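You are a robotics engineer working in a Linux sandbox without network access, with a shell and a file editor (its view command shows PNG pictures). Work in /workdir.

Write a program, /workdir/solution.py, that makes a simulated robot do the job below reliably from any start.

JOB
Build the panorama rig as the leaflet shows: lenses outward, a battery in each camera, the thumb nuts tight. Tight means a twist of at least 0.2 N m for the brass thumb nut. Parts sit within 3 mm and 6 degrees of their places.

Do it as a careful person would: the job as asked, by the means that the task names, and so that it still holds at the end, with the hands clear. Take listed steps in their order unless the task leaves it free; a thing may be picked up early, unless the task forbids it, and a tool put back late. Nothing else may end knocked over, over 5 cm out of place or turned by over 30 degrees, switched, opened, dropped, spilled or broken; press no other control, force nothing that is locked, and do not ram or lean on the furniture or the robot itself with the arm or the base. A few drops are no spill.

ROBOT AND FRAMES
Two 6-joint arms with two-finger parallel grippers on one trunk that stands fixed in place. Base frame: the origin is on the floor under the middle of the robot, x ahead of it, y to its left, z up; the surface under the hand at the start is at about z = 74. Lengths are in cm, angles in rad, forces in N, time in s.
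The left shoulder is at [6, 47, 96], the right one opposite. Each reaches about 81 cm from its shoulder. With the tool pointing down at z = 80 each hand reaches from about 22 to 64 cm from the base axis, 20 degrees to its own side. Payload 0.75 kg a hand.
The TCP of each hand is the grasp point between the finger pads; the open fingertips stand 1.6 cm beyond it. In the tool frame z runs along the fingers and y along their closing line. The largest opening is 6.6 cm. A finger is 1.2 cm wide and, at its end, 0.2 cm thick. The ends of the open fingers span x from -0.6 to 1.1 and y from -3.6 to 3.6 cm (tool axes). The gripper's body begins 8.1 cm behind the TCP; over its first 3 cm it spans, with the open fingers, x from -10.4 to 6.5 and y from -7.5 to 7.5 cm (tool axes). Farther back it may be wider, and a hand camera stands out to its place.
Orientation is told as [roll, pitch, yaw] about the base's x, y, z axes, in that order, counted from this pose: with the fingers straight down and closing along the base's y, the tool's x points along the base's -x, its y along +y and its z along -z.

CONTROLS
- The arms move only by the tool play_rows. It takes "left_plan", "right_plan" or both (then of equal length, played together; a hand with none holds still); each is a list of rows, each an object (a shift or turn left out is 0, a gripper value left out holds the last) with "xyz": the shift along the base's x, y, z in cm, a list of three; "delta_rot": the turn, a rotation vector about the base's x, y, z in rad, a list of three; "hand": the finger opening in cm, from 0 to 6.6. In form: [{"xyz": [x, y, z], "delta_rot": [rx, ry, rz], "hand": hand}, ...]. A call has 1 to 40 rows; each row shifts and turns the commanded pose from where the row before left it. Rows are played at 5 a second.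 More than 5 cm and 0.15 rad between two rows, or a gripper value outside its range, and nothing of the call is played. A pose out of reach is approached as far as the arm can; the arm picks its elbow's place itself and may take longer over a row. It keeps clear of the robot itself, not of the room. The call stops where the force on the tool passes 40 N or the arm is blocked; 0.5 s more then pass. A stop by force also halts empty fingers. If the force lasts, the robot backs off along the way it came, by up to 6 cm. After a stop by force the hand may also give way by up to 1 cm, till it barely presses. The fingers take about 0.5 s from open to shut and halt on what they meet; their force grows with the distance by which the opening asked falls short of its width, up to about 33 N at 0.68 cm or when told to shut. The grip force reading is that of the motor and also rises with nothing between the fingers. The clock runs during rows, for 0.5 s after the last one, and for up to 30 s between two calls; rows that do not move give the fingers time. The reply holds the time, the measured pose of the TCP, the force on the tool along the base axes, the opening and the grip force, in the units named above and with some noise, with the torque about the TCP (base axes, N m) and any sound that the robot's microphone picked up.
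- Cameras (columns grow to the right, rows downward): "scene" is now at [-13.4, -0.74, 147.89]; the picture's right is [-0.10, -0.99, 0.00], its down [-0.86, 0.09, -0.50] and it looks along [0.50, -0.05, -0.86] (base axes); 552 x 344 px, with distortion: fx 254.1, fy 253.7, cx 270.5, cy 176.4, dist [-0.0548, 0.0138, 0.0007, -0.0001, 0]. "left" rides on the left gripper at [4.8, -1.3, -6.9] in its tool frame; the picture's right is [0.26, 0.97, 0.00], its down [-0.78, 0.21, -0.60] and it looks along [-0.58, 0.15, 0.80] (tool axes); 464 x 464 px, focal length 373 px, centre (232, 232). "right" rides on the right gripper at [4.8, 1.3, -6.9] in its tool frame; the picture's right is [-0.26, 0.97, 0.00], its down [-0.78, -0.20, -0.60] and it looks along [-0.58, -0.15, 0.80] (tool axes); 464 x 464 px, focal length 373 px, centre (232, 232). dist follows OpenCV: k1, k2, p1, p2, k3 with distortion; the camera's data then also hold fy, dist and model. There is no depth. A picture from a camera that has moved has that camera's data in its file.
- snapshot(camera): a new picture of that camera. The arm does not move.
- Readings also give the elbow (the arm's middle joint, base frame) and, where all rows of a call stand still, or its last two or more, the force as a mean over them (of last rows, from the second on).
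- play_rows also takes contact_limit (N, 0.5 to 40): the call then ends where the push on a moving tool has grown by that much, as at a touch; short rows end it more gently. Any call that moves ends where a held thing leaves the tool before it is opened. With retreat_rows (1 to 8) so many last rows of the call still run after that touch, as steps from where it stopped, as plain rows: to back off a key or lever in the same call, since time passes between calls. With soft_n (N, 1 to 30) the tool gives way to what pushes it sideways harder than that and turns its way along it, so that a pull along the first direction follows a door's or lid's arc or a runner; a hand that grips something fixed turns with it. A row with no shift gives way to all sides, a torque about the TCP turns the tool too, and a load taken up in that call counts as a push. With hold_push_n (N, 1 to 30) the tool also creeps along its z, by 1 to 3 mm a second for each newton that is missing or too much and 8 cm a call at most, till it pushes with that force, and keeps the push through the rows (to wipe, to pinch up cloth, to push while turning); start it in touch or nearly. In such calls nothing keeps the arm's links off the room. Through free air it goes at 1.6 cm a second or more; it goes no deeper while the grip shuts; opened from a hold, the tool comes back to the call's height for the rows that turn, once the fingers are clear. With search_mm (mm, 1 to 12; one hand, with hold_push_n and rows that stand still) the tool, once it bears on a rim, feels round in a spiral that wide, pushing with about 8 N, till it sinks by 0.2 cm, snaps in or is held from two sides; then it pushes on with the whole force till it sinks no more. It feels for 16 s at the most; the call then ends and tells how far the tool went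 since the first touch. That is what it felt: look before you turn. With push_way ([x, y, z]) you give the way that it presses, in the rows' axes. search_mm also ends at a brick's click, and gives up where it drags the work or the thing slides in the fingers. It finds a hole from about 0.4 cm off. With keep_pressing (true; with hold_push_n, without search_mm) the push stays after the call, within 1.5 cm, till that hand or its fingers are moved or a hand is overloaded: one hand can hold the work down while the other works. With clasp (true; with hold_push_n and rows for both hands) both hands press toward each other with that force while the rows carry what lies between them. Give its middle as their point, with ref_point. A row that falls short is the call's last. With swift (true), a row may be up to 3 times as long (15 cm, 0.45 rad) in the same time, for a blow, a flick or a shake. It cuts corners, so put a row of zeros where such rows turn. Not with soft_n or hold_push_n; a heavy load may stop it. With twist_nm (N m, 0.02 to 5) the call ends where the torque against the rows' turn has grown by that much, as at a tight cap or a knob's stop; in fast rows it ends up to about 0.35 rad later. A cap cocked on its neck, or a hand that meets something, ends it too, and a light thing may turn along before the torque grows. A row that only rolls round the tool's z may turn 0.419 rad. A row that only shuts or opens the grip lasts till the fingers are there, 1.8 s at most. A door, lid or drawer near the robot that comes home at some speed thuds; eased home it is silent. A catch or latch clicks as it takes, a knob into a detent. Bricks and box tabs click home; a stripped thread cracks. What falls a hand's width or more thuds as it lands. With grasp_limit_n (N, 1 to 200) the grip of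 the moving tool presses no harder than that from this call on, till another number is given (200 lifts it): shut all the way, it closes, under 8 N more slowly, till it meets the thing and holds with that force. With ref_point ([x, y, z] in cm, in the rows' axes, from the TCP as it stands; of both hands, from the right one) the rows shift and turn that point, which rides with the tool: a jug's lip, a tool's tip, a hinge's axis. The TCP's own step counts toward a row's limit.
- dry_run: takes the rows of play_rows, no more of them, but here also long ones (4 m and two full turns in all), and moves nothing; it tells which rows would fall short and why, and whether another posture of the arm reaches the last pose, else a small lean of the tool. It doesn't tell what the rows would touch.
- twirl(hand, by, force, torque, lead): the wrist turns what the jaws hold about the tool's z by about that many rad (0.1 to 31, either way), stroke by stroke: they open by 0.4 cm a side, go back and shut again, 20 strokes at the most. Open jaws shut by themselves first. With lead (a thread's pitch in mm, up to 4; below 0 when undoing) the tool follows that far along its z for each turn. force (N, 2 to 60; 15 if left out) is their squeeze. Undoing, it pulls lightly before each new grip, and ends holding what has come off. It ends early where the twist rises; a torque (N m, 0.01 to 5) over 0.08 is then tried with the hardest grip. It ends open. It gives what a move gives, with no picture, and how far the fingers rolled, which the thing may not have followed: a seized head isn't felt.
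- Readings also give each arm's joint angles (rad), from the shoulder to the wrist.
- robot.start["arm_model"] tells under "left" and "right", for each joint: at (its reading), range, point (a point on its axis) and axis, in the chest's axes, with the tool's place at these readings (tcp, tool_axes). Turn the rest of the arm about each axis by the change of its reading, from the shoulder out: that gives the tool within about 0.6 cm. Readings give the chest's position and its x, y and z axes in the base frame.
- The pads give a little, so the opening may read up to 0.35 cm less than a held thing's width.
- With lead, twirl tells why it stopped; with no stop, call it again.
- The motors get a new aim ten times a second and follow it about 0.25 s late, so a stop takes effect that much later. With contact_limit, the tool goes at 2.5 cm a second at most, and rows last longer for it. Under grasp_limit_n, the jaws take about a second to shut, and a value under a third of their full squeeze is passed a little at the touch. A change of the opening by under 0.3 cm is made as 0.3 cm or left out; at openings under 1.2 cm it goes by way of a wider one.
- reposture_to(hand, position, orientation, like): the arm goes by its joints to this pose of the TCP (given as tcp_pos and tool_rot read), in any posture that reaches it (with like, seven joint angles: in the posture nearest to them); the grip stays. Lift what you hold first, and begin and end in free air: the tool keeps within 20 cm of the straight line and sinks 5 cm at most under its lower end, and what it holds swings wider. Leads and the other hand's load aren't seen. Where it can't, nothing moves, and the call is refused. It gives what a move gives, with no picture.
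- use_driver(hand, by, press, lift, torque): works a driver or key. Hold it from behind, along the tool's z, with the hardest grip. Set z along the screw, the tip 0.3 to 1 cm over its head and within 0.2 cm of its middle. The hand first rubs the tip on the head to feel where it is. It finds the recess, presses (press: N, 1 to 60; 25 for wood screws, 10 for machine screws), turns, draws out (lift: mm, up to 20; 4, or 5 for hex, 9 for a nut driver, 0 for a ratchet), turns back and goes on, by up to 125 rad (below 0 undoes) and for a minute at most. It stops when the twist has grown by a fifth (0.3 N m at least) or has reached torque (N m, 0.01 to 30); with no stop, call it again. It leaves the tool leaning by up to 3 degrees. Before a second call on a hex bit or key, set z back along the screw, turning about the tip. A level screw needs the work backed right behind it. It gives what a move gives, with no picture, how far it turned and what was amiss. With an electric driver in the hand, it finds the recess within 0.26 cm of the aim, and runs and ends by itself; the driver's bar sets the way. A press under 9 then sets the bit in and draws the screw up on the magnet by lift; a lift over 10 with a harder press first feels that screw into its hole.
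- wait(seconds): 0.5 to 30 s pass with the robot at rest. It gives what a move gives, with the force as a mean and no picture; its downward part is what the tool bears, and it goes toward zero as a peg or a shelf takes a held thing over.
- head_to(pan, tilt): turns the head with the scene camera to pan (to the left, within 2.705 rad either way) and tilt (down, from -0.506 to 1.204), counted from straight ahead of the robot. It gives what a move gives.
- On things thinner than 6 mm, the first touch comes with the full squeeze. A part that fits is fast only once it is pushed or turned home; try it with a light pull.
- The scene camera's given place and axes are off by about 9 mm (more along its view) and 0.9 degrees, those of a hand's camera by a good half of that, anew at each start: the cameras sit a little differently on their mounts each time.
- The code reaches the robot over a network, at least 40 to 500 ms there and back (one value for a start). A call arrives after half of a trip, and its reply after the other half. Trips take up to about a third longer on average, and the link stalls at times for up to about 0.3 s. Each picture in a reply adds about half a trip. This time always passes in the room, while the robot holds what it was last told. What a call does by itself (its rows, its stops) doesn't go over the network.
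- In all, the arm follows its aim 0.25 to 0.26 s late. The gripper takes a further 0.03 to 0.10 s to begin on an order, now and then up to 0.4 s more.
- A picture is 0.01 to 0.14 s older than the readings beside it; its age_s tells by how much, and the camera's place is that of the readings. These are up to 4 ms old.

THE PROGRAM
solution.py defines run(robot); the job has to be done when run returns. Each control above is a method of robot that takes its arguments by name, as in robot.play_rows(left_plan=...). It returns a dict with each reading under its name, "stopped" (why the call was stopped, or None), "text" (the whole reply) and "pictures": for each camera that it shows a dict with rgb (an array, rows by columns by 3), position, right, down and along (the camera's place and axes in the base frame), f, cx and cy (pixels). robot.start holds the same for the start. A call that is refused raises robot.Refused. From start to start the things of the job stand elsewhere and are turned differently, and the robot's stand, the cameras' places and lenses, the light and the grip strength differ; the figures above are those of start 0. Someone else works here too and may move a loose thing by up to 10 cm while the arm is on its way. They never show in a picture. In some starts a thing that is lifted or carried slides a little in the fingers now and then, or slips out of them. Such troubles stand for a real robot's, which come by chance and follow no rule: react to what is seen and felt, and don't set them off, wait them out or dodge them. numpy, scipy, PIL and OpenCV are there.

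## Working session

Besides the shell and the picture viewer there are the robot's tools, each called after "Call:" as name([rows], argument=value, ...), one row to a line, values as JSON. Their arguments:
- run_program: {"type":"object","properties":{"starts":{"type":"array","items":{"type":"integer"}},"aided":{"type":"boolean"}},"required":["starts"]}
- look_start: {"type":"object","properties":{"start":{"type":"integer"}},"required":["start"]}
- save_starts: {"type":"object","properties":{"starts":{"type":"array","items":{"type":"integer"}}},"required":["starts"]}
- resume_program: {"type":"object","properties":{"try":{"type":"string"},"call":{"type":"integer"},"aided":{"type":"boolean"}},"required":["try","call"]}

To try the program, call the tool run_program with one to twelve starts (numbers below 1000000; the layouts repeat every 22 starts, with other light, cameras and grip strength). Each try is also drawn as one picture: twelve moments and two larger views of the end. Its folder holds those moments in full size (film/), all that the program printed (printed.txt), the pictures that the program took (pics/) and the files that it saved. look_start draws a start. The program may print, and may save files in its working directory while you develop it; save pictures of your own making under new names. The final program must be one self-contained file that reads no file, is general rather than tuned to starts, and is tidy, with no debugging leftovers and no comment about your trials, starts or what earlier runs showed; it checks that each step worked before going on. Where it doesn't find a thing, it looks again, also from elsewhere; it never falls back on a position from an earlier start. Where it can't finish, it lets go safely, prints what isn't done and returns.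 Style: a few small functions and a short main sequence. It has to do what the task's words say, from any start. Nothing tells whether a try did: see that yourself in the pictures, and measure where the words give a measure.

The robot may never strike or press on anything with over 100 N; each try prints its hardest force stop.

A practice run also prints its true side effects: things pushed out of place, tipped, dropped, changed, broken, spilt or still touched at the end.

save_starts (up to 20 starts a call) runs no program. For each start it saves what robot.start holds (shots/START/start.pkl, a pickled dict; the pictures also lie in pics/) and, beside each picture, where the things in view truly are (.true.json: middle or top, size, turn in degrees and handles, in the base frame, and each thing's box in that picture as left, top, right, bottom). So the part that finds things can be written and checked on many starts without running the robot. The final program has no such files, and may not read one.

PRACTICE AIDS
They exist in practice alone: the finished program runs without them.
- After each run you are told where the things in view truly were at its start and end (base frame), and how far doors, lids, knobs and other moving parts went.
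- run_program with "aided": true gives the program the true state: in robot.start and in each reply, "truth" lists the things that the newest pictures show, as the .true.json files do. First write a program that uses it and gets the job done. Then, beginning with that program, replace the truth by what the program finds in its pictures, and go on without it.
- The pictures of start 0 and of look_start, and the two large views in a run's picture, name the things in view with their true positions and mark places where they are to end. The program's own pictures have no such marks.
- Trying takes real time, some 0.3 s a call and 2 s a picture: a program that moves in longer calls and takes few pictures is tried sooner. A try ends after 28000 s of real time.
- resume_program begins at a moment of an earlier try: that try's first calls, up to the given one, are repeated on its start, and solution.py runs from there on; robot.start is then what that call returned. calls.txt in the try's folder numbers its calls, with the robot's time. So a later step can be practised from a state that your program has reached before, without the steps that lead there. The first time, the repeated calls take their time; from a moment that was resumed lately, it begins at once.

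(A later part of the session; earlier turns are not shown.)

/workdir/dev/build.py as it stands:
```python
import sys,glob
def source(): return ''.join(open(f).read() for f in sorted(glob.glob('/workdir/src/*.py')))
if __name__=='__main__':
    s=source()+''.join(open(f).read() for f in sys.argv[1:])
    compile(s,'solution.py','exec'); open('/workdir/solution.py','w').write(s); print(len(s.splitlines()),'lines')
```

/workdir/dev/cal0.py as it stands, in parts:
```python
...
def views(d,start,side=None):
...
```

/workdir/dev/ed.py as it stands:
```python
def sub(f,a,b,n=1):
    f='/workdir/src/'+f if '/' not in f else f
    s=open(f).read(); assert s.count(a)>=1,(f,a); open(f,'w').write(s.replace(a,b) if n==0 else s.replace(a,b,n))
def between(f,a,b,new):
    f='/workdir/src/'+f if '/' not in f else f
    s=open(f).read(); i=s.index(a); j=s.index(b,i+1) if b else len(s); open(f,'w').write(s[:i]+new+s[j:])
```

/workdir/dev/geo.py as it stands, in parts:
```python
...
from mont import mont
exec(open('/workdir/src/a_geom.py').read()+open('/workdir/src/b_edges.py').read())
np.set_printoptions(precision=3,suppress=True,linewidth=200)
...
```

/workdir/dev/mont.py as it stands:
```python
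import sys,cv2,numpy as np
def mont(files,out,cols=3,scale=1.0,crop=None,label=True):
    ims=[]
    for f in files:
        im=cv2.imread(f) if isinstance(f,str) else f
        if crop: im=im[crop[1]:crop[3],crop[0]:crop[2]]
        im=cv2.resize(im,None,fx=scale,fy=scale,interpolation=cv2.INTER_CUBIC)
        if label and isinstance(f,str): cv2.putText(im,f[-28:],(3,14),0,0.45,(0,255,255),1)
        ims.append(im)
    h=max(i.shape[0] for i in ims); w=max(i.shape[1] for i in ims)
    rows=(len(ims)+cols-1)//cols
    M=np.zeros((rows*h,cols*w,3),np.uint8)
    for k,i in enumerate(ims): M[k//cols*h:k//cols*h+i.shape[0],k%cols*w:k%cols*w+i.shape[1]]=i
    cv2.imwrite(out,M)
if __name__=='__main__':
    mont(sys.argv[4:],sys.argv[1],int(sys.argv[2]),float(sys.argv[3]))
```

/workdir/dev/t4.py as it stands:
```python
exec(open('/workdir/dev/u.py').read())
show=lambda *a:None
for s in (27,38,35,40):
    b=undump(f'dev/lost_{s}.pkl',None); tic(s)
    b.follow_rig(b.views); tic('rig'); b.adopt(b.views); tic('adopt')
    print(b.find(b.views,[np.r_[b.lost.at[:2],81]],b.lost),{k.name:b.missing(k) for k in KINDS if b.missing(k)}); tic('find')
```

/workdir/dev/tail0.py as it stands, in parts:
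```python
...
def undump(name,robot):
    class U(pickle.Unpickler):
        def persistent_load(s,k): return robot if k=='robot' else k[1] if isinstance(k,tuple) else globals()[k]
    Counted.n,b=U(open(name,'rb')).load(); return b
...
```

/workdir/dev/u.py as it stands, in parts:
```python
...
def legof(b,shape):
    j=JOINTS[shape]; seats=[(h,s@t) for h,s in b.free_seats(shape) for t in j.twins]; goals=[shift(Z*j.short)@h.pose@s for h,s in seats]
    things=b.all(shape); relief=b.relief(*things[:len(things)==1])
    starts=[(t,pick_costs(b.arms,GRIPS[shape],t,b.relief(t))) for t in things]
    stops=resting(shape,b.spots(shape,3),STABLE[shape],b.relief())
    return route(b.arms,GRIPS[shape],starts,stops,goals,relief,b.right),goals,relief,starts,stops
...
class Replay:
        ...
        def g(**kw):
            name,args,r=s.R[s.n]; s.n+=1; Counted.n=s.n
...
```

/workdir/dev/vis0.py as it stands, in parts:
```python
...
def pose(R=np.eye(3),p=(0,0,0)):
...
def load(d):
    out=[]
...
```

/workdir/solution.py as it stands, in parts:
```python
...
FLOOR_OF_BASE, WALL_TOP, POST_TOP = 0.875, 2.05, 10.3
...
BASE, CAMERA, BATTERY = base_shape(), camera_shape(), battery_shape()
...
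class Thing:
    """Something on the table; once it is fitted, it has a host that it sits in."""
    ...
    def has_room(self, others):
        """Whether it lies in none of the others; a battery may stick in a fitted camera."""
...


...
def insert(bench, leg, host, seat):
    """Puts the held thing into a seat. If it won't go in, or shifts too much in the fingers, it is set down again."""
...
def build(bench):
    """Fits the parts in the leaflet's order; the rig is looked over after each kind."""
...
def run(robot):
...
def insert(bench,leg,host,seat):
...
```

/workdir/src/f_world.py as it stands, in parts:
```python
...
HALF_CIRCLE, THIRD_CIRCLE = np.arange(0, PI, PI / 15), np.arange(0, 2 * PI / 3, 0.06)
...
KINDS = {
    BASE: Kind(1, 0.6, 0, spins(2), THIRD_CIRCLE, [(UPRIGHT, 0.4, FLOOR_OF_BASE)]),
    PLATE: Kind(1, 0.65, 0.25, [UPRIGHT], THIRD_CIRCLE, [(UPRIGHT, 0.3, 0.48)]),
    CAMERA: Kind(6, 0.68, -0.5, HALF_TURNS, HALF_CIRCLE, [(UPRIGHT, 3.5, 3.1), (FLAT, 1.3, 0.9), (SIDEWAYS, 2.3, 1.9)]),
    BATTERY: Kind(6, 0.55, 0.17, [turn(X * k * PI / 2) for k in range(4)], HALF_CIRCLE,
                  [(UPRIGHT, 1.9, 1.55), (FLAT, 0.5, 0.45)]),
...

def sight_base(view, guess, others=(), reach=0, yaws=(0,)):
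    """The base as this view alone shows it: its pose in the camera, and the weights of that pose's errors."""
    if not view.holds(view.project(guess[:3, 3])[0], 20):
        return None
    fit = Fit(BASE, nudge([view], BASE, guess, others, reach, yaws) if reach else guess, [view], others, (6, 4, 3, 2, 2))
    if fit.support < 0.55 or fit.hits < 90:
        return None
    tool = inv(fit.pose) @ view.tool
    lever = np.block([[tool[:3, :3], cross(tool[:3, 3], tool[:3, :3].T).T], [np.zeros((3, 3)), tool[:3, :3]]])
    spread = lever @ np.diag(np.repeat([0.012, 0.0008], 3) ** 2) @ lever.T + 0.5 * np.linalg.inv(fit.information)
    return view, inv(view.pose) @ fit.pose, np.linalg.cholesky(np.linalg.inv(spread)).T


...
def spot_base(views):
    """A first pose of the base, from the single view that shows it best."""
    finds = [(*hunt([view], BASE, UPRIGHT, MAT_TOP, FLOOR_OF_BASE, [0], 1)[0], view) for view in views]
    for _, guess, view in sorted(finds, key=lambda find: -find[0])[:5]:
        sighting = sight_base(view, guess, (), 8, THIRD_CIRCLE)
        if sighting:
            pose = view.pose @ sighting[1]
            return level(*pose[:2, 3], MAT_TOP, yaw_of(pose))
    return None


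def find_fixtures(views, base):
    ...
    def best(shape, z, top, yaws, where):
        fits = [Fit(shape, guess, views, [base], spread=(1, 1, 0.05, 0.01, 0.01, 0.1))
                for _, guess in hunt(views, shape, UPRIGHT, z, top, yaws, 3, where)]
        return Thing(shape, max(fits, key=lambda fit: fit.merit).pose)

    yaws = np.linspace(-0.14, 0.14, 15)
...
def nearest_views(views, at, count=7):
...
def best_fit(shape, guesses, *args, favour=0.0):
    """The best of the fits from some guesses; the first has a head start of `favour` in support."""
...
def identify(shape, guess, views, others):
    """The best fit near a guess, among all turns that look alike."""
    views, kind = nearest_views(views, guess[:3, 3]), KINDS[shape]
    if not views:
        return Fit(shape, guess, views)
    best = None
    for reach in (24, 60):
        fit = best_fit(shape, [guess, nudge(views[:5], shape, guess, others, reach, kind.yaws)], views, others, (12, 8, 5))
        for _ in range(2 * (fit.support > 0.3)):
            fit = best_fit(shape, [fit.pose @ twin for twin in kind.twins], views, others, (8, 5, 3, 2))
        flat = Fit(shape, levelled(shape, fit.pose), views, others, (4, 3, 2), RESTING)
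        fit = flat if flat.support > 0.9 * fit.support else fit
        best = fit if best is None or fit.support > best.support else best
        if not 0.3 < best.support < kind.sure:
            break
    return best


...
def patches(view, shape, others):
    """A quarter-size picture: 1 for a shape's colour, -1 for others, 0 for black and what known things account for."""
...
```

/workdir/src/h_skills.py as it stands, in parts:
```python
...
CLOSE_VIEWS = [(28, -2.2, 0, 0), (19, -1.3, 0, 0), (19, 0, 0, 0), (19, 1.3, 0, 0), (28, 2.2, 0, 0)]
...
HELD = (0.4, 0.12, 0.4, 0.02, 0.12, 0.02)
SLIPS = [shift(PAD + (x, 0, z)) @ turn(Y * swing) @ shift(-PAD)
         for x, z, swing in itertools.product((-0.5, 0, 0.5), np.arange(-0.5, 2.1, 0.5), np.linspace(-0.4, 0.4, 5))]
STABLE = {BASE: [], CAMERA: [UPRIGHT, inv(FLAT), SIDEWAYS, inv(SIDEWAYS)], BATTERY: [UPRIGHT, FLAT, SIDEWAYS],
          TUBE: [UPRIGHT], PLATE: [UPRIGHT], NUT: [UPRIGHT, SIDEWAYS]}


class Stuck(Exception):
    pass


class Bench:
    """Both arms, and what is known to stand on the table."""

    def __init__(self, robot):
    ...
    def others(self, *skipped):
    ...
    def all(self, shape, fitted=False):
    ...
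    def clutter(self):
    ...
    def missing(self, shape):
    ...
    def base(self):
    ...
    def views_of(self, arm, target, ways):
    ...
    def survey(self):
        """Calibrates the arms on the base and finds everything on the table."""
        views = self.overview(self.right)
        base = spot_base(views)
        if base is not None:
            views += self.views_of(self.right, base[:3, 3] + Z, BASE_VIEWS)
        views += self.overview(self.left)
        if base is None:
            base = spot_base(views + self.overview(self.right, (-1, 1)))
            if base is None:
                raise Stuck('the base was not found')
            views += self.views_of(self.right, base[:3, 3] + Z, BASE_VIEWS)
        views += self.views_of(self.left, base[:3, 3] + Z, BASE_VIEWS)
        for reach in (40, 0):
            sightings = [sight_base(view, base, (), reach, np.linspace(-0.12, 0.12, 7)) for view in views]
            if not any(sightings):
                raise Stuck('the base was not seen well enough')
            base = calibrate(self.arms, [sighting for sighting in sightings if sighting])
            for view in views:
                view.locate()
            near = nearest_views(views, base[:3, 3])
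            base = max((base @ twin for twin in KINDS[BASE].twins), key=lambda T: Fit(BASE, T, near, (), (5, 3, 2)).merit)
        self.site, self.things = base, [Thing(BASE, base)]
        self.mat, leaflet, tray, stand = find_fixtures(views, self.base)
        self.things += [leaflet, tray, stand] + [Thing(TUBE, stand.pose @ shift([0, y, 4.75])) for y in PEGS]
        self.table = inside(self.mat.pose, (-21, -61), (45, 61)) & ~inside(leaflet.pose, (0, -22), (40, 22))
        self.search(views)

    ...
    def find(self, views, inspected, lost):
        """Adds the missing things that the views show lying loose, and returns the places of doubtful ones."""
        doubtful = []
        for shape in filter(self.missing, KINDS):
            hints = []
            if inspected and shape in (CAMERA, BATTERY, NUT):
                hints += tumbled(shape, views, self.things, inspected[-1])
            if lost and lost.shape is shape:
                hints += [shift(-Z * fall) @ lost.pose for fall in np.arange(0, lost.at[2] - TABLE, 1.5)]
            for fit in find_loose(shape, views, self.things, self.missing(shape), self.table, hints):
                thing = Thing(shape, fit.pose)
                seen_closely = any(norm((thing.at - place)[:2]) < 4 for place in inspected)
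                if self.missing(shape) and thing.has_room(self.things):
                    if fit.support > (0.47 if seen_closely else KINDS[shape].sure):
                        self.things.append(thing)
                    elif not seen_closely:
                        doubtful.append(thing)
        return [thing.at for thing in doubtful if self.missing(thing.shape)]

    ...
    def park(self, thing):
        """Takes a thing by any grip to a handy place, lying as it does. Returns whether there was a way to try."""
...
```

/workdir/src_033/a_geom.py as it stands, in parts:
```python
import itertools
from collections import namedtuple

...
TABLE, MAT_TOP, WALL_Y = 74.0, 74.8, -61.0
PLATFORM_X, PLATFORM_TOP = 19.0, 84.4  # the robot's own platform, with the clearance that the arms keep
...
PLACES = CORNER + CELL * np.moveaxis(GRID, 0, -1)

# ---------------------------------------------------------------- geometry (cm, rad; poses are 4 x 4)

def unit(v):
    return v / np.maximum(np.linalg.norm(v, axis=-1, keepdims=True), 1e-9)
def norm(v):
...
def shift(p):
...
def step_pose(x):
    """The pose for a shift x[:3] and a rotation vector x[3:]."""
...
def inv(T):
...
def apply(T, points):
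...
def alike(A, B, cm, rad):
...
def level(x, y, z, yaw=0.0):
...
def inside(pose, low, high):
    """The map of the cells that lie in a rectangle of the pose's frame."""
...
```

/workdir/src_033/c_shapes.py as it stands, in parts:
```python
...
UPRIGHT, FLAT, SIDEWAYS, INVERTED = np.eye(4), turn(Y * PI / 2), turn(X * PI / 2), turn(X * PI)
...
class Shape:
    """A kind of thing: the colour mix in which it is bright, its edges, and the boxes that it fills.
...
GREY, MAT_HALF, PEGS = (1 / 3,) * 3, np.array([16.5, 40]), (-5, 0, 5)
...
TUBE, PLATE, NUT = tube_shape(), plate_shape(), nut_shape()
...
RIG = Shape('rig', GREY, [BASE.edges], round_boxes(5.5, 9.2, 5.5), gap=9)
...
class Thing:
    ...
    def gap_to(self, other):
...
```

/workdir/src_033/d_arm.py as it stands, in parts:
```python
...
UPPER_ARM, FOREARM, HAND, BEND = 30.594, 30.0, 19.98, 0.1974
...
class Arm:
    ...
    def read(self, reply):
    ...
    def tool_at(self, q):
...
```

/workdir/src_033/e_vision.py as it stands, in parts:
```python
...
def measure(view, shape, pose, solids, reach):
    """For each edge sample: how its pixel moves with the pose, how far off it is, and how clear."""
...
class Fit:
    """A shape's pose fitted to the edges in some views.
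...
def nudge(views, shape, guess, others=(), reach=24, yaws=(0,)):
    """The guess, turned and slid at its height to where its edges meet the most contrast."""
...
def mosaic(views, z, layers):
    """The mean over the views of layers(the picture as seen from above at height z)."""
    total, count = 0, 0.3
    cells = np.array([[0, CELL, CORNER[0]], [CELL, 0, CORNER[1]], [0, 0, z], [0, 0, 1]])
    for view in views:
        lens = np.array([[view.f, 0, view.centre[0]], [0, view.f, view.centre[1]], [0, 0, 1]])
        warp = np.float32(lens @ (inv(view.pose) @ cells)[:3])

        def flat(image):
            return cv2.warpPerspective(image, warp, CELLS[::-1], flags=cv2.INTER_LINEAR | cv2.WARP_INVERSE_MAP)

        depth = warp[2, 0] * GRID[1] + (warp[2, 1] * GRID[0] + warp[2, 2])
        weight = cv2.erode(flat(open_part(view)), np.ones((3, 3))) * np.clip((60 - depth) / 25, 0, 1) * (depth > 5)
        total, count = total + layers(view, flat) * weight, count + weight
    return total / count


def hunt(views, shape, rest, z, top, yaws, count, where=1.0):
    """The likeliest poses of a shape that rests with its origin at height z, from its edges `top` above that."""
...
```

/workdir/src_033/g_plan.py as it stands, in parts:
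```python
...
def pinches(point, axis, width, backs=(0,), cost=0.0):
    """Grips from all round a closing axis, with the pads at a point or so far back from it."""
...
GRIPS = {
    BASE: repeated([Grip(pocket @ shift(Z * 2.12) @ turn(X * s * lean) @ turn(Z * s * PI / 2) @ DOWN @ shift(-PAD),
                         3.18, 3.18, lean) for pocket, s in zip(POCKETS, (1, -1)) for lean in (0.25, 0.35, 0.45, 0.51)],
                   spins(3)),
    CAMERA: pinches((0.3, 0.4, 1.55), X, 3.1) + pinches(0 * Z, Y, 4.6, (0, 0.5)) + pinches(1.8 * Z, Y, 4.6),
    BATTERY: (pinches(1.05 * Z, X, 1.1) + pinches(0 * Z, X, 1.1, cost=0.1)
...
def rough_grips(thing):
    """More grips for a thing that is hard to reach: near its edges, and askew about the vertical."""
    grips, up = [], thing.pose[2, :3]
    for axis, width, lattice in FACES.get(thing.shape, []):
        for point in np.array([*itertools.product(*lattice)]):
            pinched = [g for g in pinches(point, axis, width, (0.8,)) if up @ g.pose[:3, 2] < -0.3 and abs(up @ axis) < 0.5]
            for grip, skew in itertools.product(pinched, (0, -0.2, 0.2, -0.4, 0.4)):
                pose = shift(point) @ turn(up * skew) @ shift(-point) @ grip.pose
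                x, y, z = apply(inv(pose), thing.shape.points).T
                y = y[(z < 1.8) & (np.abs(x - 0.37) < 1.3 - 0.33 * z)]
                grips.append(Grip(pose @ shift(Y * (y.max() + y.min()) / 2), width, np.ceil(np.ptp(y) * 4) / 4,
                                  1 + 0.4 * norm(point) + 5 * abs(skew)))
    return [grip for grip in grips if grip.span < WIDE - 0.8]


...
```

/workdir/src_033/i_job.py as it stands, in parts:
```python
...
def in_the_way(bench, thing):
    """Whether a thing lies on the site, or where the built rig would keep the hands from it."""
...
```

```bash
cd /workdir; cat > dev/t10.py <<'EOF'
exec(open('/workdir/dev/u.py').read())
log=lambda *a:0
b=undump('runs/033_start8/s722.pkl',None); t=b.all(TUBE)[0]; print(b.mat.at,b.base.at)
for p in ([55.94,-50.05,74.77],[45,-48,74.7],[38,-2,75.5],[35,-20,75.5],[50,5,75.5]):
  for yaw in (0,0.8,1.6,2.4):
    t.pose=level(*p,yaw)@FLAT
    leg,goals,relief,starts,stops=legof(b,TUBE); pc=starts[0][1]; G=GRIPS[TUBE]
    print(p,yaw,leg is not None,sorted({(round(float(np.degrees(np.arccos(-g.pose[2,2])))),round(g.cost,2)) for g,c in zip(G,pc.min(0)) if np.isfinite(c)}))
EOF
python3 dev/t10.py
```

```text
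[49.89 -2.05 74.77] [ 51.78 -33.87  74.99]
[55.94, -50.05, 74.77] 0 False [(75, 0.2), (75, 0.32), (90, 0.2), (90, 0.32), (105, 0.2), (105, 0.32)]
[55.94, -50.05, 74.77] 0.8 False [(90, 0.2), (90, 0.32), (105, 0.2), (105, 0.32), (120, 0.2), (120, 0.32)]
[55.94, -50.05, 74.77] 1.6 False [(90, 0.2), (90, 0.32), (105, 0.2), (105, 0.32)]
[55.94, -50.05, 74.77] 2.4 False [(75, 0.2), (75, 0.32), (90, 0.2), (90, 0.32), (105, 0.2), (105, 0.32)]
[45, -48, 74.7] 0 False [(105, 0.2), (105, 0.32)]
[45, -48, 74.7] 0.8 False [(90, 0.2), (90, 0.32), (105, 0.2), (105, 0.32), (120, 0.32)]
[45, -48, 74.7] 1.6 False [(90, 0.32), (105, 0.2), (105, 0.32)]
[45, -48, 74.7] 2.4 False [(90, 0.32), (105, 0.2), (105, 0.32), (120, 0.32)]
[38, -2, 75.5] 0 False [(90, 0.2), (90, 0.32), (105, 0.2), (105, 0.32), (120, 0.32), (135, 0.32)]
[38, -2, 75.5] 0.8 True [(45, 0.32), (60, 0.32), (75, 0.2), (75, 0.32), (90, 0.2), (90, 0.32), (105, 0.2), (105, 0.32), (120, 0.32)]
[38, -2, 75.5] 1.6 True [(45, 0.32), (60, 0.32), (75, 0.2), (75, 0.32), (90, 0.2), (90, 0.32), (105, 0.2), (105, 0.32), (120, 0.32), (135, 0.32)]
[38, -2, 75.5] 2.4 True [(45, 0.32), (60, 0.32), (75, 0.2), (75, 0.32), (90, 0.2), (90, 0.32), (105, 0.2), (105, 0.32), (120, 0.32), (135, 0.32)]
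[35, -20, 75.5] 0 False [(105, 0.32), (120, 0.32), (135, 0.32)]
[35, -20, 75.5] 0.8 False []
[35, -20, 75.5] 1.6 True [(60, 0.32), (75, 0.2), (75, 0.32), (90, 0.2), (90, 0.32), (105, 0.2), (105, 0.32), (120, 0.32)]
[35, -20, 75.5] 2.4 True [(45, 0.32), (60, 0.32), (75, 0.2), (75, 0.32), (90, 0.2), (90, 0.32), (105, 0.2), (105, 0.32), (120, 0.32)]
[50, 5, 75.5] 0 False [(105, 0.2), (105, 0.32), (120, 0.32), (135, 0.32)]
[50, 5, 75.5] 0.8 False [(135, 0.32)]
[50, 5, 75.5] 1.6 True [(45, 0.32), (60, 0.32), (75, 0.2), (75, 0.32), (90, 0.2)]
[50, 5, 75.5] 2.4 True [(60, 0.32), (75, 0.2), (75, 0.32)]
```

```bash
cd /workdir; cat > /tmp/e3.py <<'EOF'
exec(open('/workdir/dev/ed.py').read())
sub('h_skills.py','''TUBE: [UPRIGHT], PLATE''','''TUBE: [UPRIGHT, FLAT], PLATE''')
EOF
python3 /tmp/e3.py; sed -i 's/print(p,yaw,leg is not None,.*/print(p,yaw,leg and (leg.arm.side,leg.pose[:3,3],leg.pose[:3,2],leg.goal)); tic("")/' dev/t10.py; python3 dev/t10.py | paste - -; grep -n -i "tube" runs/033_start7/log.txt | head -60
```

```text
[49.89 -2.05 74.77] [ 51.78 -33.87  74.99]	[55.94, -50.05, 74.77] 0 ('right', array([36.5 ,  0.  , 75.45]), array([ 0.5 , -0.87,  0.  ]), None)
  [ 2.5s]	[55.94, -50.05, 74.77] 0.8 ('right', array([36.5 ,  0.  , 75.45]), array([ 0.5 , -0.87,  0.  ]), None)
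  [ 2.4s]	[55.94, -50.05, 74.77] 1.6 ('right', array([36.5 ,  0.  , 75.45]), array([ 0.5 , -0.87,  0.  ]), None)
  [ 2.4s]	[55.94, -50.05, 74.77] 2.4 ('right', array([36.5 ,  0.  , 75.45]), array([ 0.5 , -0.87,  0.  ]), None)
  [ 2.4s]	[45, -48, 74.7] 0 ('right', array([36.5 ,  0.  , 75.45]), array([ 0.5 , -0.87,  0.  ]), None)
  [ 2.3s]	[45, -48, 74.7] 0.8 ('right', array([36.5 ,  0.  , 75.45]), array([ 0.5 , -0.87,  0.  ]), None)
  [ 2.3s]	[45, -48, 74.7] 1.6 ('right', array([36.5 ,  0.  , 75.45]), array([ 0.5 , -0.87,  0.  ]), None)
  [ 2.3s]	[45, -48, 74.7] 2.4 ('right', array([36.5 ,  0.  , 75.45]), array([ 0.5 , -0.87,  0.  ]), None)
  [ 2.3s]	[38, -2, 75.5] 0 ('right', array([43.  , -8.75, 75.45]), array([0., 1., 0.]), None)
  [ 2.1s]	[38, -2, 75.5] 0.8 ('left', array([44.75, -7.  , 78.55]), array([0., 0., 1.]), None)
  [ 2.1s]	[38, -2, 75.5] 1.6 ('left', array([45.5 , -7.25, 78.55]), array([0., 0., 1.]), None)
  [ 2.1s]	[38, -2, 75.5] 2.4 ('left', array([46.  , -8.  , 78.55]), array([0., 0., 1.]), None)
  [ 2.2s]	[35, -20, 75.5] 0 ('right', array([36.5 ,  0.  , 75.45]), array([ 0.5 , -0.87,  0.  ]), None)
  [ 2.4s]	[35, -20, 75.5] 0.8 None
  [ 2.4s]	[35, -20, 75.5] 1.6 ('right', array([36.5 ,  0.  , 78.55]), array([0., 0., 1.]), None)
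  [ 2.4s]	[35, -20, 75.5] 2.4 ('right', array([36.5 ,  0.  , 78.55]), array([0., 0., 1.]), None)
  [ 2.4s]	[50, 5, 75.5] 0 ('left', array([51.25, 34.25, 75.45]), array([0.5 , 0.87, 0.  ]), None)
  [ 2.4s]	[50, 5, 75.5] 0.8 ('right', array([39.5 , -2.  , 75.45]), array([-0.5 ,  0.87,  0.  ]), None)
  [ 2.4s]	[50, 5, 75.5] 1.6 ('left', array([36.5 ,  0.  , 78.55]), array([0., 0., 1.]), None)
  [ 2.5s]	[50, 5, 75.5] 2.4 ('left', array([39.5 , -2.  , 78.55]), array([0., 0., 1.]), None)
  [ 2.7s]	
305:[562] route tube [2.9 2.7 2.7]
306:[562] leg tube [ 38.63 -33.    79.47] right -> [ 43.69 -36.39  80.93] 0
307:[564]   refit tube 0.74 57 [ 0.01  0.02 -0.04] [ 0.14 -0.15  0.02]
308:[569]   shut tube right [-0.1   0.01 -0.06] 1.28 (1.4, 1.4, 0.0) lean 0
309:[572] DROPTEST tube [0.5  1.59 1.94]
310:[575] LOST tube [ 44.15 -35.01  97.55]
311:[575] search {'tube': 1} [array([ 44.15, -35.01,  97.55])]
313:[585]   seated tube 0.26 243 [ 0.09  0.09 -0.13] [ 1.28 -2.13  0.  ]
314:[585]   seated tube 0.10 75 [-0.04 -0.02  0.11] [0.21 0.12 0.  ]
315:[585]   seated tube 0.20 95 [-0.27 -0.    0.62] [0.16 1.63 0.01]
316:[585]     tube [ 43.6  -35.8   80.65] 0.36 271 5
317:[585]     tube [ 42.94 -35.87  78.6 ] 0.33 254 1
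318:[585]     tube [ 36.68 -31.85  74.65] 0.84 49 90
320:[585] route tube [2.7 2.7 inf]
321:[585] leg tube [ 38.6  -38.    79.49] right -> [ 43.69 -36.41  80.93] 0
322:[587]   refit tube 0.81 59 [-0.33 -0.18 -0.02] [ 0.14 -0.03 -0.01]
323:[590]   shut tube right [-0.01 -0.05  0.08] 1.21 (1.4, 1.4, 0.0) lean 0
324:[594]   hold tube 0.70 60 [ 0.07  0.02 -0.16] [-0.1  -0.13  0.  ] 1.21
331:[602]   seated tube 0.72 44 [-0.    0.03  0.26] [-0.29 -0.21 -0.  ]
333:[602] route tube [2.7 inf]
334:[602] leg tube [ 38.66 -28.    79.44] right -> [ 56.74 -39.81  81.04] 0
335:[604]   refit tube 0.63 58 [-0.4  -0.32  0.01] [ 0.25  0.05 -0.03]
336:[607]   shut tube right [-0.11  0.06  0.04] 1.28 (1.4, 1.4, 0.0) lean 0
337:[611]   hold tube 0.72 61 [ 0.04 -0.01 -0.15] [ 0.5  -0.02  0.  ] 1.28
344:[618]   seated tube 0.67 45 [0.07 0.07 0.22] [-0.16  0.44  0.  ]
346:[618] route tube [inf]
355:[633] route tube [inf]
364:[648] route tube [inf]
373:[663] route tube [inf]
382:[677] route tube [inf]
383:[677] SETBACK no way was found to take a tube
397:[688]   seated tube 0.81 184 [-0.01  0.01 -0.08] [-0.19 -0.11  0.  ]
398:[688]   seated tube 0.83 203 [0.09 0.04 0.02] [-0.14 -0.15  0.  ]
414:[721] route tube [inf]
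428:[740] route tube [inf]
437:[754] route tube [inf]
446:[769] route tube [inf]
456:[785] route tube [inf]
466:[799] route tube [inf]
468:[799] SETBACK no way was found to take a tube
482:[810]   seated tube 0.81 195 [ 0.01  0.02 -0.04] [-0.2  -0.06  0.  ]
483:[810]   seated tube 0.82 223 [0.09 0.05 0.04] [-0.3  -0.08 -0.  ]
499:[843] route tube [inf]
508:[858] route tube [inf]
518:[874] route tube [inf]
528:[888] route tube [inf]
538:[903] route tube [inf]
540:[903] SETBACK no way was found to take a tube
541:[904] END 1 tube(s) to fit, 1 plate(s) to fit, 3 nut(s) to fit, 3 nut(s) to tighten
```

```bash
cd /workdir; grep -hE "^\[[0-9]+\]     (nut|camera|battery|plate|tube) \[" runs/03[0-3]_*/log.txt | sed 's/\[[^]]*\]//g' | awk '$2>0.55 && $3<140 {print $1,$2,$3}' | sort -k3 -n | tr '\n' ';'; grep -hE "^\[[0-9]+\]     (nut|camera|battery|plate|tube) \[" runs/03[0-3]_*/log.txt | wc -l
```

```text
camera 0.56 7;camera 0.57 8;camera 0.64 9;camera 0.7 12;camera 0.71 12;camera 0.81 30;nut 0.82 37;battery 0.64 38;camera 0.81 38;tube 0.84 49;nut 0.86 57;nut 0.87 57;nut 0.82 59;nut 0.85 59;nut 0.85 59;nut 0.83 60;nut 0.85 60;battery 0.57 65;battery 0.56 69;camera 0.89 70;camera 0.82 81;nut 0.57 84;nut 0.62 84;nut 0.75 112;nut 0.76 113;nut 0.69 115;nut 0.81 116;nut 0.83 116;nut 0.75 117;nut 0.75 117;nut 0.8 119;battery 0.8 120;nut 0.56 120;nut 0.62 120;nut 0.65 120;933
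```

```bash
cd /workdir; cat > /tmp/e4.py <<'EOF'
exec(open('/workdir/dev/ed.py').read())
sub('h_skills.py','''                    if fit.support > (0.47 if seen_closely else KINDS[shape].sure):
''','''                    if fit.support > 0.47 if seen_closely else fit.support > KINDS[shape].sure and fit.hits > 60:
''')
EOF
python3 /tmp/e4.py; python3 dev/t4.py | grep -v seated; python3 dev/p1.py 0 3 2>&1 | tail -4
```

```text
  [27 0.0s]
rig base 0.72 1323 [ 0.01  0.01 -0.01] [ 0.02  0.   -0.04]
  [rig 1.1s]
  [adopt 0.1s]
    camera [ 47.04 -32.42  80.25] 0.81 546 0
[] {}
  [find 1.5s]
  [38 0.0s]
rig base 0.76 1386 [ 0.01  0.02 -0.  ] [ 0.01 -0.05  0.02]
  [rig 1.9s]
  [adopt 0.1s]
    camera [ 48.03 -37.09  78.33] 0.87 304 78
[] {}
  [find 1.5s]
  [35 0.0s]
rig base 0.64 946 [ 0.02 -0.03  0.  ] [-0.2 -0.1  0.1]
  [rig 1.8s]
ADOPTED camera [ 49.03 -25.84  79.13]
  [adopt 0.1s]
[] {'battery': 1}
  [find 1.4s]
  [40 0.0s]
rig base 0.66 1130 [-0.21 -0.46 -0.05] [-0.02 -0.07 -2.49]
  [rig 1.8s]
  [adopt 0.1s]
    camera [ 53.98 -27.63  79.47] 0.71 523 13
[] {}
  [find 1.4s]
0 41s 31 base [ 49. -27.] 47 plaR0> basR14> camL15> camL38*3.5> camR0> camR30> batR15 batL15>
3 32s 34 base [ 54. -33.] 50 plaR0> nutR2> basR20> camR15 camL30> batL16> batL29> batL45> nutR30
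```

```bash
cd /workdir; cat > /tmp/e5.py <<'EOF'
exec(open('/workdir/dev/ed.py').read())
sub('h_skills.py','''                if self.missing(shape) and thing.has_room(self.things):
                    if fit.support > 0.47 if seen_closely else fit.support > KINDS[shape].sure and fit.hits > 60:
''','''                sure = fit.support > KINDS[shape].sure and fit.hits > 60
                if self.missing(shape) and thing.has_room(self.things):
                    if sure or (seen_closely and fit.support > 0.47):
''')
sub('f_world.py','''    finds = [(*hunt([view], BASE, UPRIGHT, MAT_TOP, FLOOR_OF_BASE, [0], 1)[0], view) for view in views]
''','''    finds = [(*find, view) for view in views for find in hunt([view], BASE, UPRIGHT, MAT_TOP, FLOOR_OF_BASE, [0], 1)]
''')
sub('f_world.py','''        return Thing(shape, max(fits, key=lambda fit: fit.merit).pose)
''','''        if not fits:
            raise Stuck(f'the {shape.name} was not found')
        return Thing(shape, max(fits, key=lambda fit: fit.merit).pose)
''')
sub('h_skills.py','''class Stuck(Exception):
    pass


''','')
sub('a_geom.py','''

# ---------------------------------------------------------------- geometry''','''

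class Stuck(Exception):
    """A step could not be done."""


# ---------------------------------------------------------------- geometry''')
sub('e_vision.py','''    total, count = 0, 0.3
''','''    if not views:
        raise Stuck('no picture could be taken')
    total, count = 0, 0.3
''')
sub('a_geom.py','import itertools\n','''"""Builds the panorama rig: six cameras, six batteries, three tubes, the top plate and three thumb nuts.

The hand cameras do all the seeing: edge models of the parts are fitted to their pictures, and the rig's base serves to
calibrate both arms. A planner picks grips and, where a part has to be turned or passed over, places to set it down.
The right hand fits every part. Each step is checked, and a part that is lost or moved is looked for anew.
The main sequence is in run(), at the end.
"""
import itertools
''')
EOF
python3 /tmp/e5.py; cat > dev/final.py <<'EOF'
import sys,re,ast; sys.path.insert(0,'/workdir/dev')
import build,builtins
s=''.join(l for l in build.source().splitlines(True) if not l.rstrip().endswith('#DEV'))
s=re.sub(r'\n+(# -{20})',r'\n\n\n\1',s); s=s.rstrip()+'\n'
t=ast.parse(s)
defs={n.name for n in ast.walk(t) if isinstance(n,(ast.FunctionDef,ast.ClassDef))}|{n.id for n in ast.walk(t) if isinstance(n,ast.Name) and isinstance(n.ctx,ast.Store)}|{a.arg for n in ast.walk(t) if isinstance(n,ast.arguments) for a in n.args+n.kwonlyargs+[x for x in (n.vararg,n.kwarg) if x]}|{(a.asname or a.name) for n in ast.walk(t) if isinstance(n,(ast.Import,ast.ImportFrom)) for a in n.names}|{n.name for n in ast.walk(t) if isinstance(n,ast.ExceptHandler)}
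used={n.id for n in ast.walk(t) if isinstance(n,ast.Name) and isinstance(n.ctx,ast.Load)}; attrs={n.attr for n in ast.walk(t) if isinstance(n,ast.Attribute) and isinstance(n.ctx,ast.Load)}
print('undefined',used-defs-set(dir(builtins))); print('unused',defs-used-attrs)
print('unused attrs',{n.attr for n in ast.walk(t) if isinstance(n,ast.Attribute) and isinstance(n.ctx,ast.Store)}-attrs)
for f in ast.walk(t):
    if isinstance(f,ast.FunctionDef):
        st={n.id for n in ast.walk(f) if isinstance(n,ast.Name) and isinstance(n.ctx,ast.Store)}|{a.arg for a in f.args.args}
        u=st-{n.id for n in ast.walk(f) if isinstance(n,ast.Name) and isinstance(n.ctx,ast.Load)}-{'_','self'}
        if u: print('  local unused',f.name,u)
print('long',[(k+1,len(l)) for k,l in enumerate(s.splitlines()) if len(l)>120])
open('/workdir/solution.py','w').write(s); print(len(s.splitlines()),'lines')
EOF
python3 dev/final.py; awk 'length>120 {print FILENAME": "FNR": "$0}' src/*.py | grep -v '#DEV'
```

```text
undefined set()
unused {None, '_', 'score', 'run', '__init__'}
unused attrs set()
  local unused nudge {'score'}
long [(340, 121), (399, 122), (568, 121), (697, 122), (723, 124), (738, 127), (825, 121), (907, 123), (938, 124), (945, 121), (992, 134), (1055, 124), (1200, 122), (1248, 122), (1258, 125), (1265, 123), (1310, 126), (1336, 124), (1359, 125), (1541, 121), (1559, 121), (1671, 123)]
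1760 lines
src/c_shapes.py: 109:     return Shape(name, GREY, edges, [(Z * height / 2, (*half, height / 2))] + [((0, y, 2), (0.2, 0.2, 2)) for y in pegs])
src/d_arm.py: 25:     elbow = np.arccos(np.clip((x * x + y * y + z * z - UPPER_ARM ** 2 - FOREARM ** 2) / (2 * UPPER_ARM * FOREARM), -1, 1))
src/d_arm.py: 197:                 effect = [apply(self.tool_at(self.q + 1e-4 * d), point) - apply(self.tool, point) for d in np.eye(6)[:3]]
src/e_vision.py: 105:             rows = np.vstack([np.zeros((0, 8))] + [measure(v, shape, self.pose, s, reach) for v, s in zip(views, solids)])
src/e_vision.py: 131:                 normals, spots = unit((side[few] @ (inv(view.pose) @ pose)[:3, :3].T)[:, :2]), pixels[few] + slides[:, None]
src/e_vision.py: 146:     corners = np.array([*itertools.product((-0.5, 1.3), (-0.3, 0.6), [1.9]), *itertools.product((-2, 2.5), (-0.3, 2.8), [-3])])
src/f_world.py: 38:     fit = Fit(BASE, nudge([view], BASE, guess, others, reach, yaws) if reach else guess, [view], others, (6, 4, 3, 2, 2))
src/f_world.py: 120:         fit = best_fit(shape, [guess, nudge(views[:5], shape, guess, others, reach, kind.yaws)], views, others, (12, 8, 5))
src/f_world.py: 151:     """Guesses for a thing that lies anyhow near a place, also on others: the poses that best cover its colour's patches."""
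src/f_world.py: 158:     seen, dice = [(view, patches(view, shape, others)) for view in nearest_views(views, place)], np.random.default_rng(0)
src/g_plan.py: 16:         self.tops = np.float32(np.where(inside(mat.pose, (-99, -99), (99, WALL_Y)), 99, PLATFORM_TOP * (PLACES[..., 0] < PLATFORM_X)))
src/g_plan.py: 79:             pinched = [g for g in pinches(point, axis, width, (0.8,)) if up @ g.pose[:3, 2] < -0.3 and abs(up @ axis) < 0.5]
src/h_skills.py: 80:             points = np.vstack([points] + [apply(shift(Z * slid) @ arm.hold, arm.load.shape.points) for slid in (0, 1.2)])
src/h_skills.py: 128:             base = max((base @ twin for twin in KINDS[BASE].twins), key=lambda T: Fit(BASE, T, near, (), (5, 3, 2)).merit)
src/h_skills.py: 139:         return fit.support > 0.48 and fit.hits > 12 and alike(fit.pose, thing.pose, 0.8 if thing.shape is NUT else 0.45, 0.1)
src/h_skills.py: 146:             fits = [identify(shape, guess, near, self.others(part)) for guess in [part.pose] + [pose for _, pose in finds]]
src/h_skills.py: 194:                 views += self.views_of(min(self.arms, key=lambda arm: norm(arm.shoulder - place)), inspected[-1], CLOSE_VIEWS)
src/h_skills.py: 221:             fit = best_fit(thing.shape, [fit.pose @ twin for twin in twins], [view], others, (5, 3, 2), spread, favour=0.12)
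src/h_skills.py: 245:         rough = [Fit(thing.shape, view.tool @ slip @ arm.hold, [view], (), (12, 8, 5, 3), HELD, view.tool) for slip in SLIPS]
src/i_job.py: 34:         near = [thing for thing in bench.clutter() if norm(thing.at - bench.site[:3, 3]) < 25 and not thing.times_parked]
src/i_job.py: 53:         strays = [thing for thing in bench.clutter() + bench.all(TUBE) if thing.gap_to(Thing(RIG, bench.base.pose)) < -1]
src/i_job.py: 177:     """Runs a nut down, in whole strokes while it is surely free and then in steps till it bears, and wrenches it tight."""
```

```bash
cd /workdir; cat > /tmp/e6.py <<'EOF'
exec(open('/workdir/dev/ed.py').read())
sub('c_shapes.py','''    return Shape(name, GREY, edges, [(Z * height / 2, (*half, height / 2))] + [((0, y, 2), (0.2, 0.2, 2)) for y in pegs])
''','''    boxes = [(Z * height / 2, (*half, height / 2))] + [((0, y, 2), (0.2, 0.2, 2)) for y in pegs]
    return Shape(name, GREY, edges, boxes)
''')
sub('d_arm.py','''    elbow = np.arccos(np.clip((x * x + y * y + z * z - UPPER_ARM ** 2 - FOREARM ** 2) / (2 * UPPER_ARM * FOREARM), -1, 1))
''','''    cosine = (x * x + y * y + z * z - UPPER_ARM ** 2 - FOREARM ** 2) / (2 * UPPER_ARM * FOREARM)
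    elbow = np.arccos(np.clip(cosine, -1, 1))
''')
sub('d_arm.py','''                effect = [apply(self.tool_at(self.q + 1e-4 * d), point) - apply(self.tool, point) for d in np.eye(6)[:3]]
''','''                effect = [apply(self.tool_at(self.q + 1e-4 * d) - self.tool, point) for d in np.eye(6)[:3]]
''')
sub('e_vision.py','''            rows = np.vstack([np.zeros((0, 8))] + [measure(v, shape, self.pose, s, reach) for v, s in zip(views, solids)])
''','''            rows = [measure(view, shape, self.pose, screen, reach) for view, screen in zip(views, solids)]
            rows = np.vstack([np.zeros((0, 8)), *rows])
''')
sub('e_vision.py','''                normals, spots = unit((side[few] @ (inv(view.pose) @ pose)[:3, :3].T)[:, :2]), pixels[few] + slides[:, None]
''','''                normals = unit((side[few] @ (inv(view.pose) @ pose)[:3, :3].T)[:, :2])
                spots = pixels[few] + slides[:, None]
''')
sub('e_vision.py','''    corners = np.array([*itertools.product((-0.5, 1.3), (-0.3, 0.6), [1.9]), *itertools.product((-2, 2.5), (-0.3, 2.8), [-3])])
''','''    corners = np.array([*itertools.product((-0.5, 1.3), (-0.3, 0.6), [1.9]),
                        *itertools.product((-2, 2.5), (-0.3, 2.8), [-3])])
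''')
sub('f_world.py','''    fit = Fit(BASE, nudge([view], BASE, guess, others, reach, yaws) if reach else guess, [view], others, (6, 4, 3, 2, 2))
''','''    fit = Fit(BASE, nudge([view], BASE, guess, (), reach, yaws) if reach else guess, [view], (), (6, 4, 3, 2, 2))
''')
sub('f_world.py','def sight_base(view, guess, others=(), reach=0, yaws=(0,)):','def sight_base(view, guess, reach, yaws):')
sub('f_world.py','sight_base(view, guess, (), 8, THIRD_CIRCLE)','sight_base(view, guess, 8, THIRD_CIRCLE)')
sub('h_skills.py','sight_base(view, base, (), reach,','sight_base(view, base, reach,')
sub('f_world.py','''        fit = best_fit(shape, [guess, nudge(views[:5], shape, guess, others, reach, kind.yaws)], views, others, (12, 8, 5))
''','''        nudged = nudge(views[:5], shape, guess, others, reach, kind.yaws)
        fit = best_fit(shape, [guess, nudged], views, others, (12, 8, 5))
''')
sub('f_world.py','''"""Guesses for a thing that lies anyhow near a place, also on others: the poses that best cover its colour's patches."""''','''"""Guesses for a thing that lies anyhow near a place: the poses that best cover the patches of its colour."""''')
sub('f_world.py','''    seen, dice = [(view, patches(view, shape, others)) for view in nearest_views(views, place)], np.random.default_rng(0)
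    if not seen:
        return []
''','''    seen = [(view, patches(view, shape, others)) for view in nearest_views(views, place)]
    if not seen:
        return []
    dice = np.random.default_rng(0)
''')
sub('g_plan.py','''        self.tops = np.float32(np.where(inside(mat.pose, (-99, -99), (99, WALL_Y)), 99, PLATFORM_TOP * (PLACES[..., 0] < PLATFORM_X)))
''','''        wall, platform = inside(mat.pose, (-99, -99), (99, WALL_Y)), PLACES[..., 0] < PLATFORM_X
        self.tops = np.float32(np.where(wall, 99, PLATFORM_TOP * platform))
''')
sub('g_plan.py','''        for point in np.array([*itertools.product(*lattice)]):
            pinched = [g for g in pinches(point, axis, width, (0.8,)) if up @ g.pose[:3, 2] < -0.3 and abs(up @ axis) < 0.5]
''','''        if abs(up @ axis) > 0.5:
            continue
        for point in np.array([*itertools.product(*lattice)]):
            pinched = [grip for grip in pinches(point, axis, width, (0.8,)) if up @ grip.pose[:3, 2] < -0.3]
''')
sub('h_skills.py','''            points = np.vstack([points] + [apply(shift(Z * slid) @ arm.hold, arm.load.shape.points) for slid in (0, 1.2)])
''','''            load = apply(arm.hold, arm.load.shape.points)
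            points = np.vstack([points, load, load + Z * 1.2])  # it may slide down in the fingers
''')
sub('h_skills.py','''            base = max((base @ twin for twin in KINDS[BASE].twins), key=lambda T: Fit(BASE, T, near, (), (5, 3, 2)).merit)
''','''            twins = [base @ twin for twin in KINDS[BASE].twins]
            base = max(twins, key=lambda pose: Fit(BASE, pose, near, (), (5, 3, 2)).merit)
''')
sub('h_skills.py','''        return fit.support > 0.48 and fit.hits > 12 and alike(fit.pose, thing.pose, 0.8 if thing.shape is NUT else 0.45, 0.1)
''','''        slack = 0.8 if thing.shape is NUT else 0.45
        return fit.support > 0.48 and fit.hits > 12 and alike(fit.pose, thing.pose, slack, 0.1)
''')
sub('h_skills.py','''            fits = [identify(shape, guess, near, self.others(part)) for guess in [part.pose] + [pose for _, pose in finds]]
            fit = max(fits, key=lambda fit: fit.merit)
''','''            guesses = [part.pose] + [pose for _, pose in finds]
            fit = max((identify(shape, guess, near, self.others(part)) for guess in guesses), key=lambda fit: fit.merit)
''')
sub('h_skills.py','''                views += self.views_of(min(self.arms, key=lambda arm: norm(arm.shoulder - place)), inspected[-1], CLOSE_VIEWS)
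''','''                nearer = min(self.arms, key=lambda arm: norm(arm.shoulder - place))
                views += self.views_of(nearer, inspected[-1], CLOSE_VIEWS)
''')
sub('h_skills.py','''            fit = best_fit(thing.shape, [fit.pose @ twin for twin in twins], [view], others, (5, 3, 2), spread, favour=0.12)
''','''            guesses = [fit.pose @ twin for twin in twins]
            fit = best_fit(thing.shape, guesses, [view], others, (5, 3, 2), spread, favour=0.12)
''')
sub('h_skills.py','''        rough = [Fit(thing.shape, view.tool @ slip @ arm.hold, [view], (), (12, 8, 5, 3), HELD, view.tool) for slip in SLIPS]
''','''        rough = [Fit(thing.shape, view.tool @ slip @ arm.hold, [view], (), (12, 8, 5, 3), HELD, view.tool)
                 for slip in SLIPS]
''')
sub('i_job.py','''        near = [thing for thing in bench.clutter() if norm(thing.at - bench.site[:3, 3]) < 25 and not thing.times_parked]
        if any(bench.park(thing) for thing in near if in_the_way(bench, thing)):
''','''        near = [thing for thing in bench.clutter() if norm(thing.at - bench.site[:3, 3]) < 25]
        if any(bench.park(thing) for thing in near if not thing.times_parked and in_the_way(bench, thing)):
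''')
sub('i_job.py','''        strays = [thing for thing in bench.clutter() + bench.all(TUBE) if thing.gap_to(Thing(RIG, bench.base.pose)) < -1]
''','''        rig = Thing(RIG, bench.base.pose)
        strays = [thing for thing in bench.clutter() + bench.all(TUBE) if thing.gap_to(rig) < -1]
''')
sub('i_job.py','''"""Runs a nut down, in whole strokes while it is surely free and then in steps till it bears, and wrenches it tight."""''','''"""Runs a nut down, in whole strokes while it is surely free, then in steps till it bears; wrenches it tight."""''')
EOF
python3 /tmp/e6.py; python3 dev/final.py; python3 dev/t4.py | grep -v -E "seated|^  \["; python3 dev/p1.py 0 3 2>&1 | tail -4; python3 - <<'EOF'
exec(open('/workdir/dev/u.py').read())
A,B=step_pose([1,2,3,.1,.2,.3]),step_pose([2,2,1,.3,.2,.1]); p=np.array([.3,.2,1]); print(apply(A-B,p),apply(A,p)-apply(B,p))
EOF
```

```text
undefined set()
unused {None, 'score', 'run', '_', '__init__'}
unused attrs set()
  local unused nudge {'score'}
long []
1777 lines
rig base 0.72 1323 [ 0.01  0.01 -0.01] [ 0.02  0.   -0.04]
    camera [ 47.04 -32.42  80.25] 0.81 546 0
[] {}
rig base 0.76 1386 [ 0.01  0.02 -0.  ] [ 0.01 -0.05  0.02]
    camera [ 48.03 -37.09  78.33] 0.87 304 78
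[] {}
rig base 0.64 946 [ 0.02 -0.03  0.  ] [-0.2 -0.1  0.1]
ADOPTED camera [ 49.03 -25.84  79.13]
[] {'battery': 1}
rig base 0.66 1130 [-0.21 -0.46 -0.05] [-0.02 -0.07 -2.49]
    camera [ 53.98 -27.63  79.47] 0.71 523 13
[] {}
0 39s 31 base [ 49. -27.] 47 plaR0> basR14> camL15> camL38*3.5> camR0> camR30> batR15 batL15>
3 31s 34 base [ 54. -33.] 50 plaR0> nutR2> basR20> camR15 camL30> batL16> batL29> batL45> nutR30
[-1.05  0.27  2.  ] [-1.05  0.27  2.  ]
```

```bash
cd /workdir; python3 dev/build.py dev/tail0.py; grep -c DROPTEST solution.py; cp -r src src_034; df -h . | tail -1; du -sh runs
```

```text
1860 lines
0
/dev/vda        252G  6.8G   75G   9% /
5.2G	runs
```

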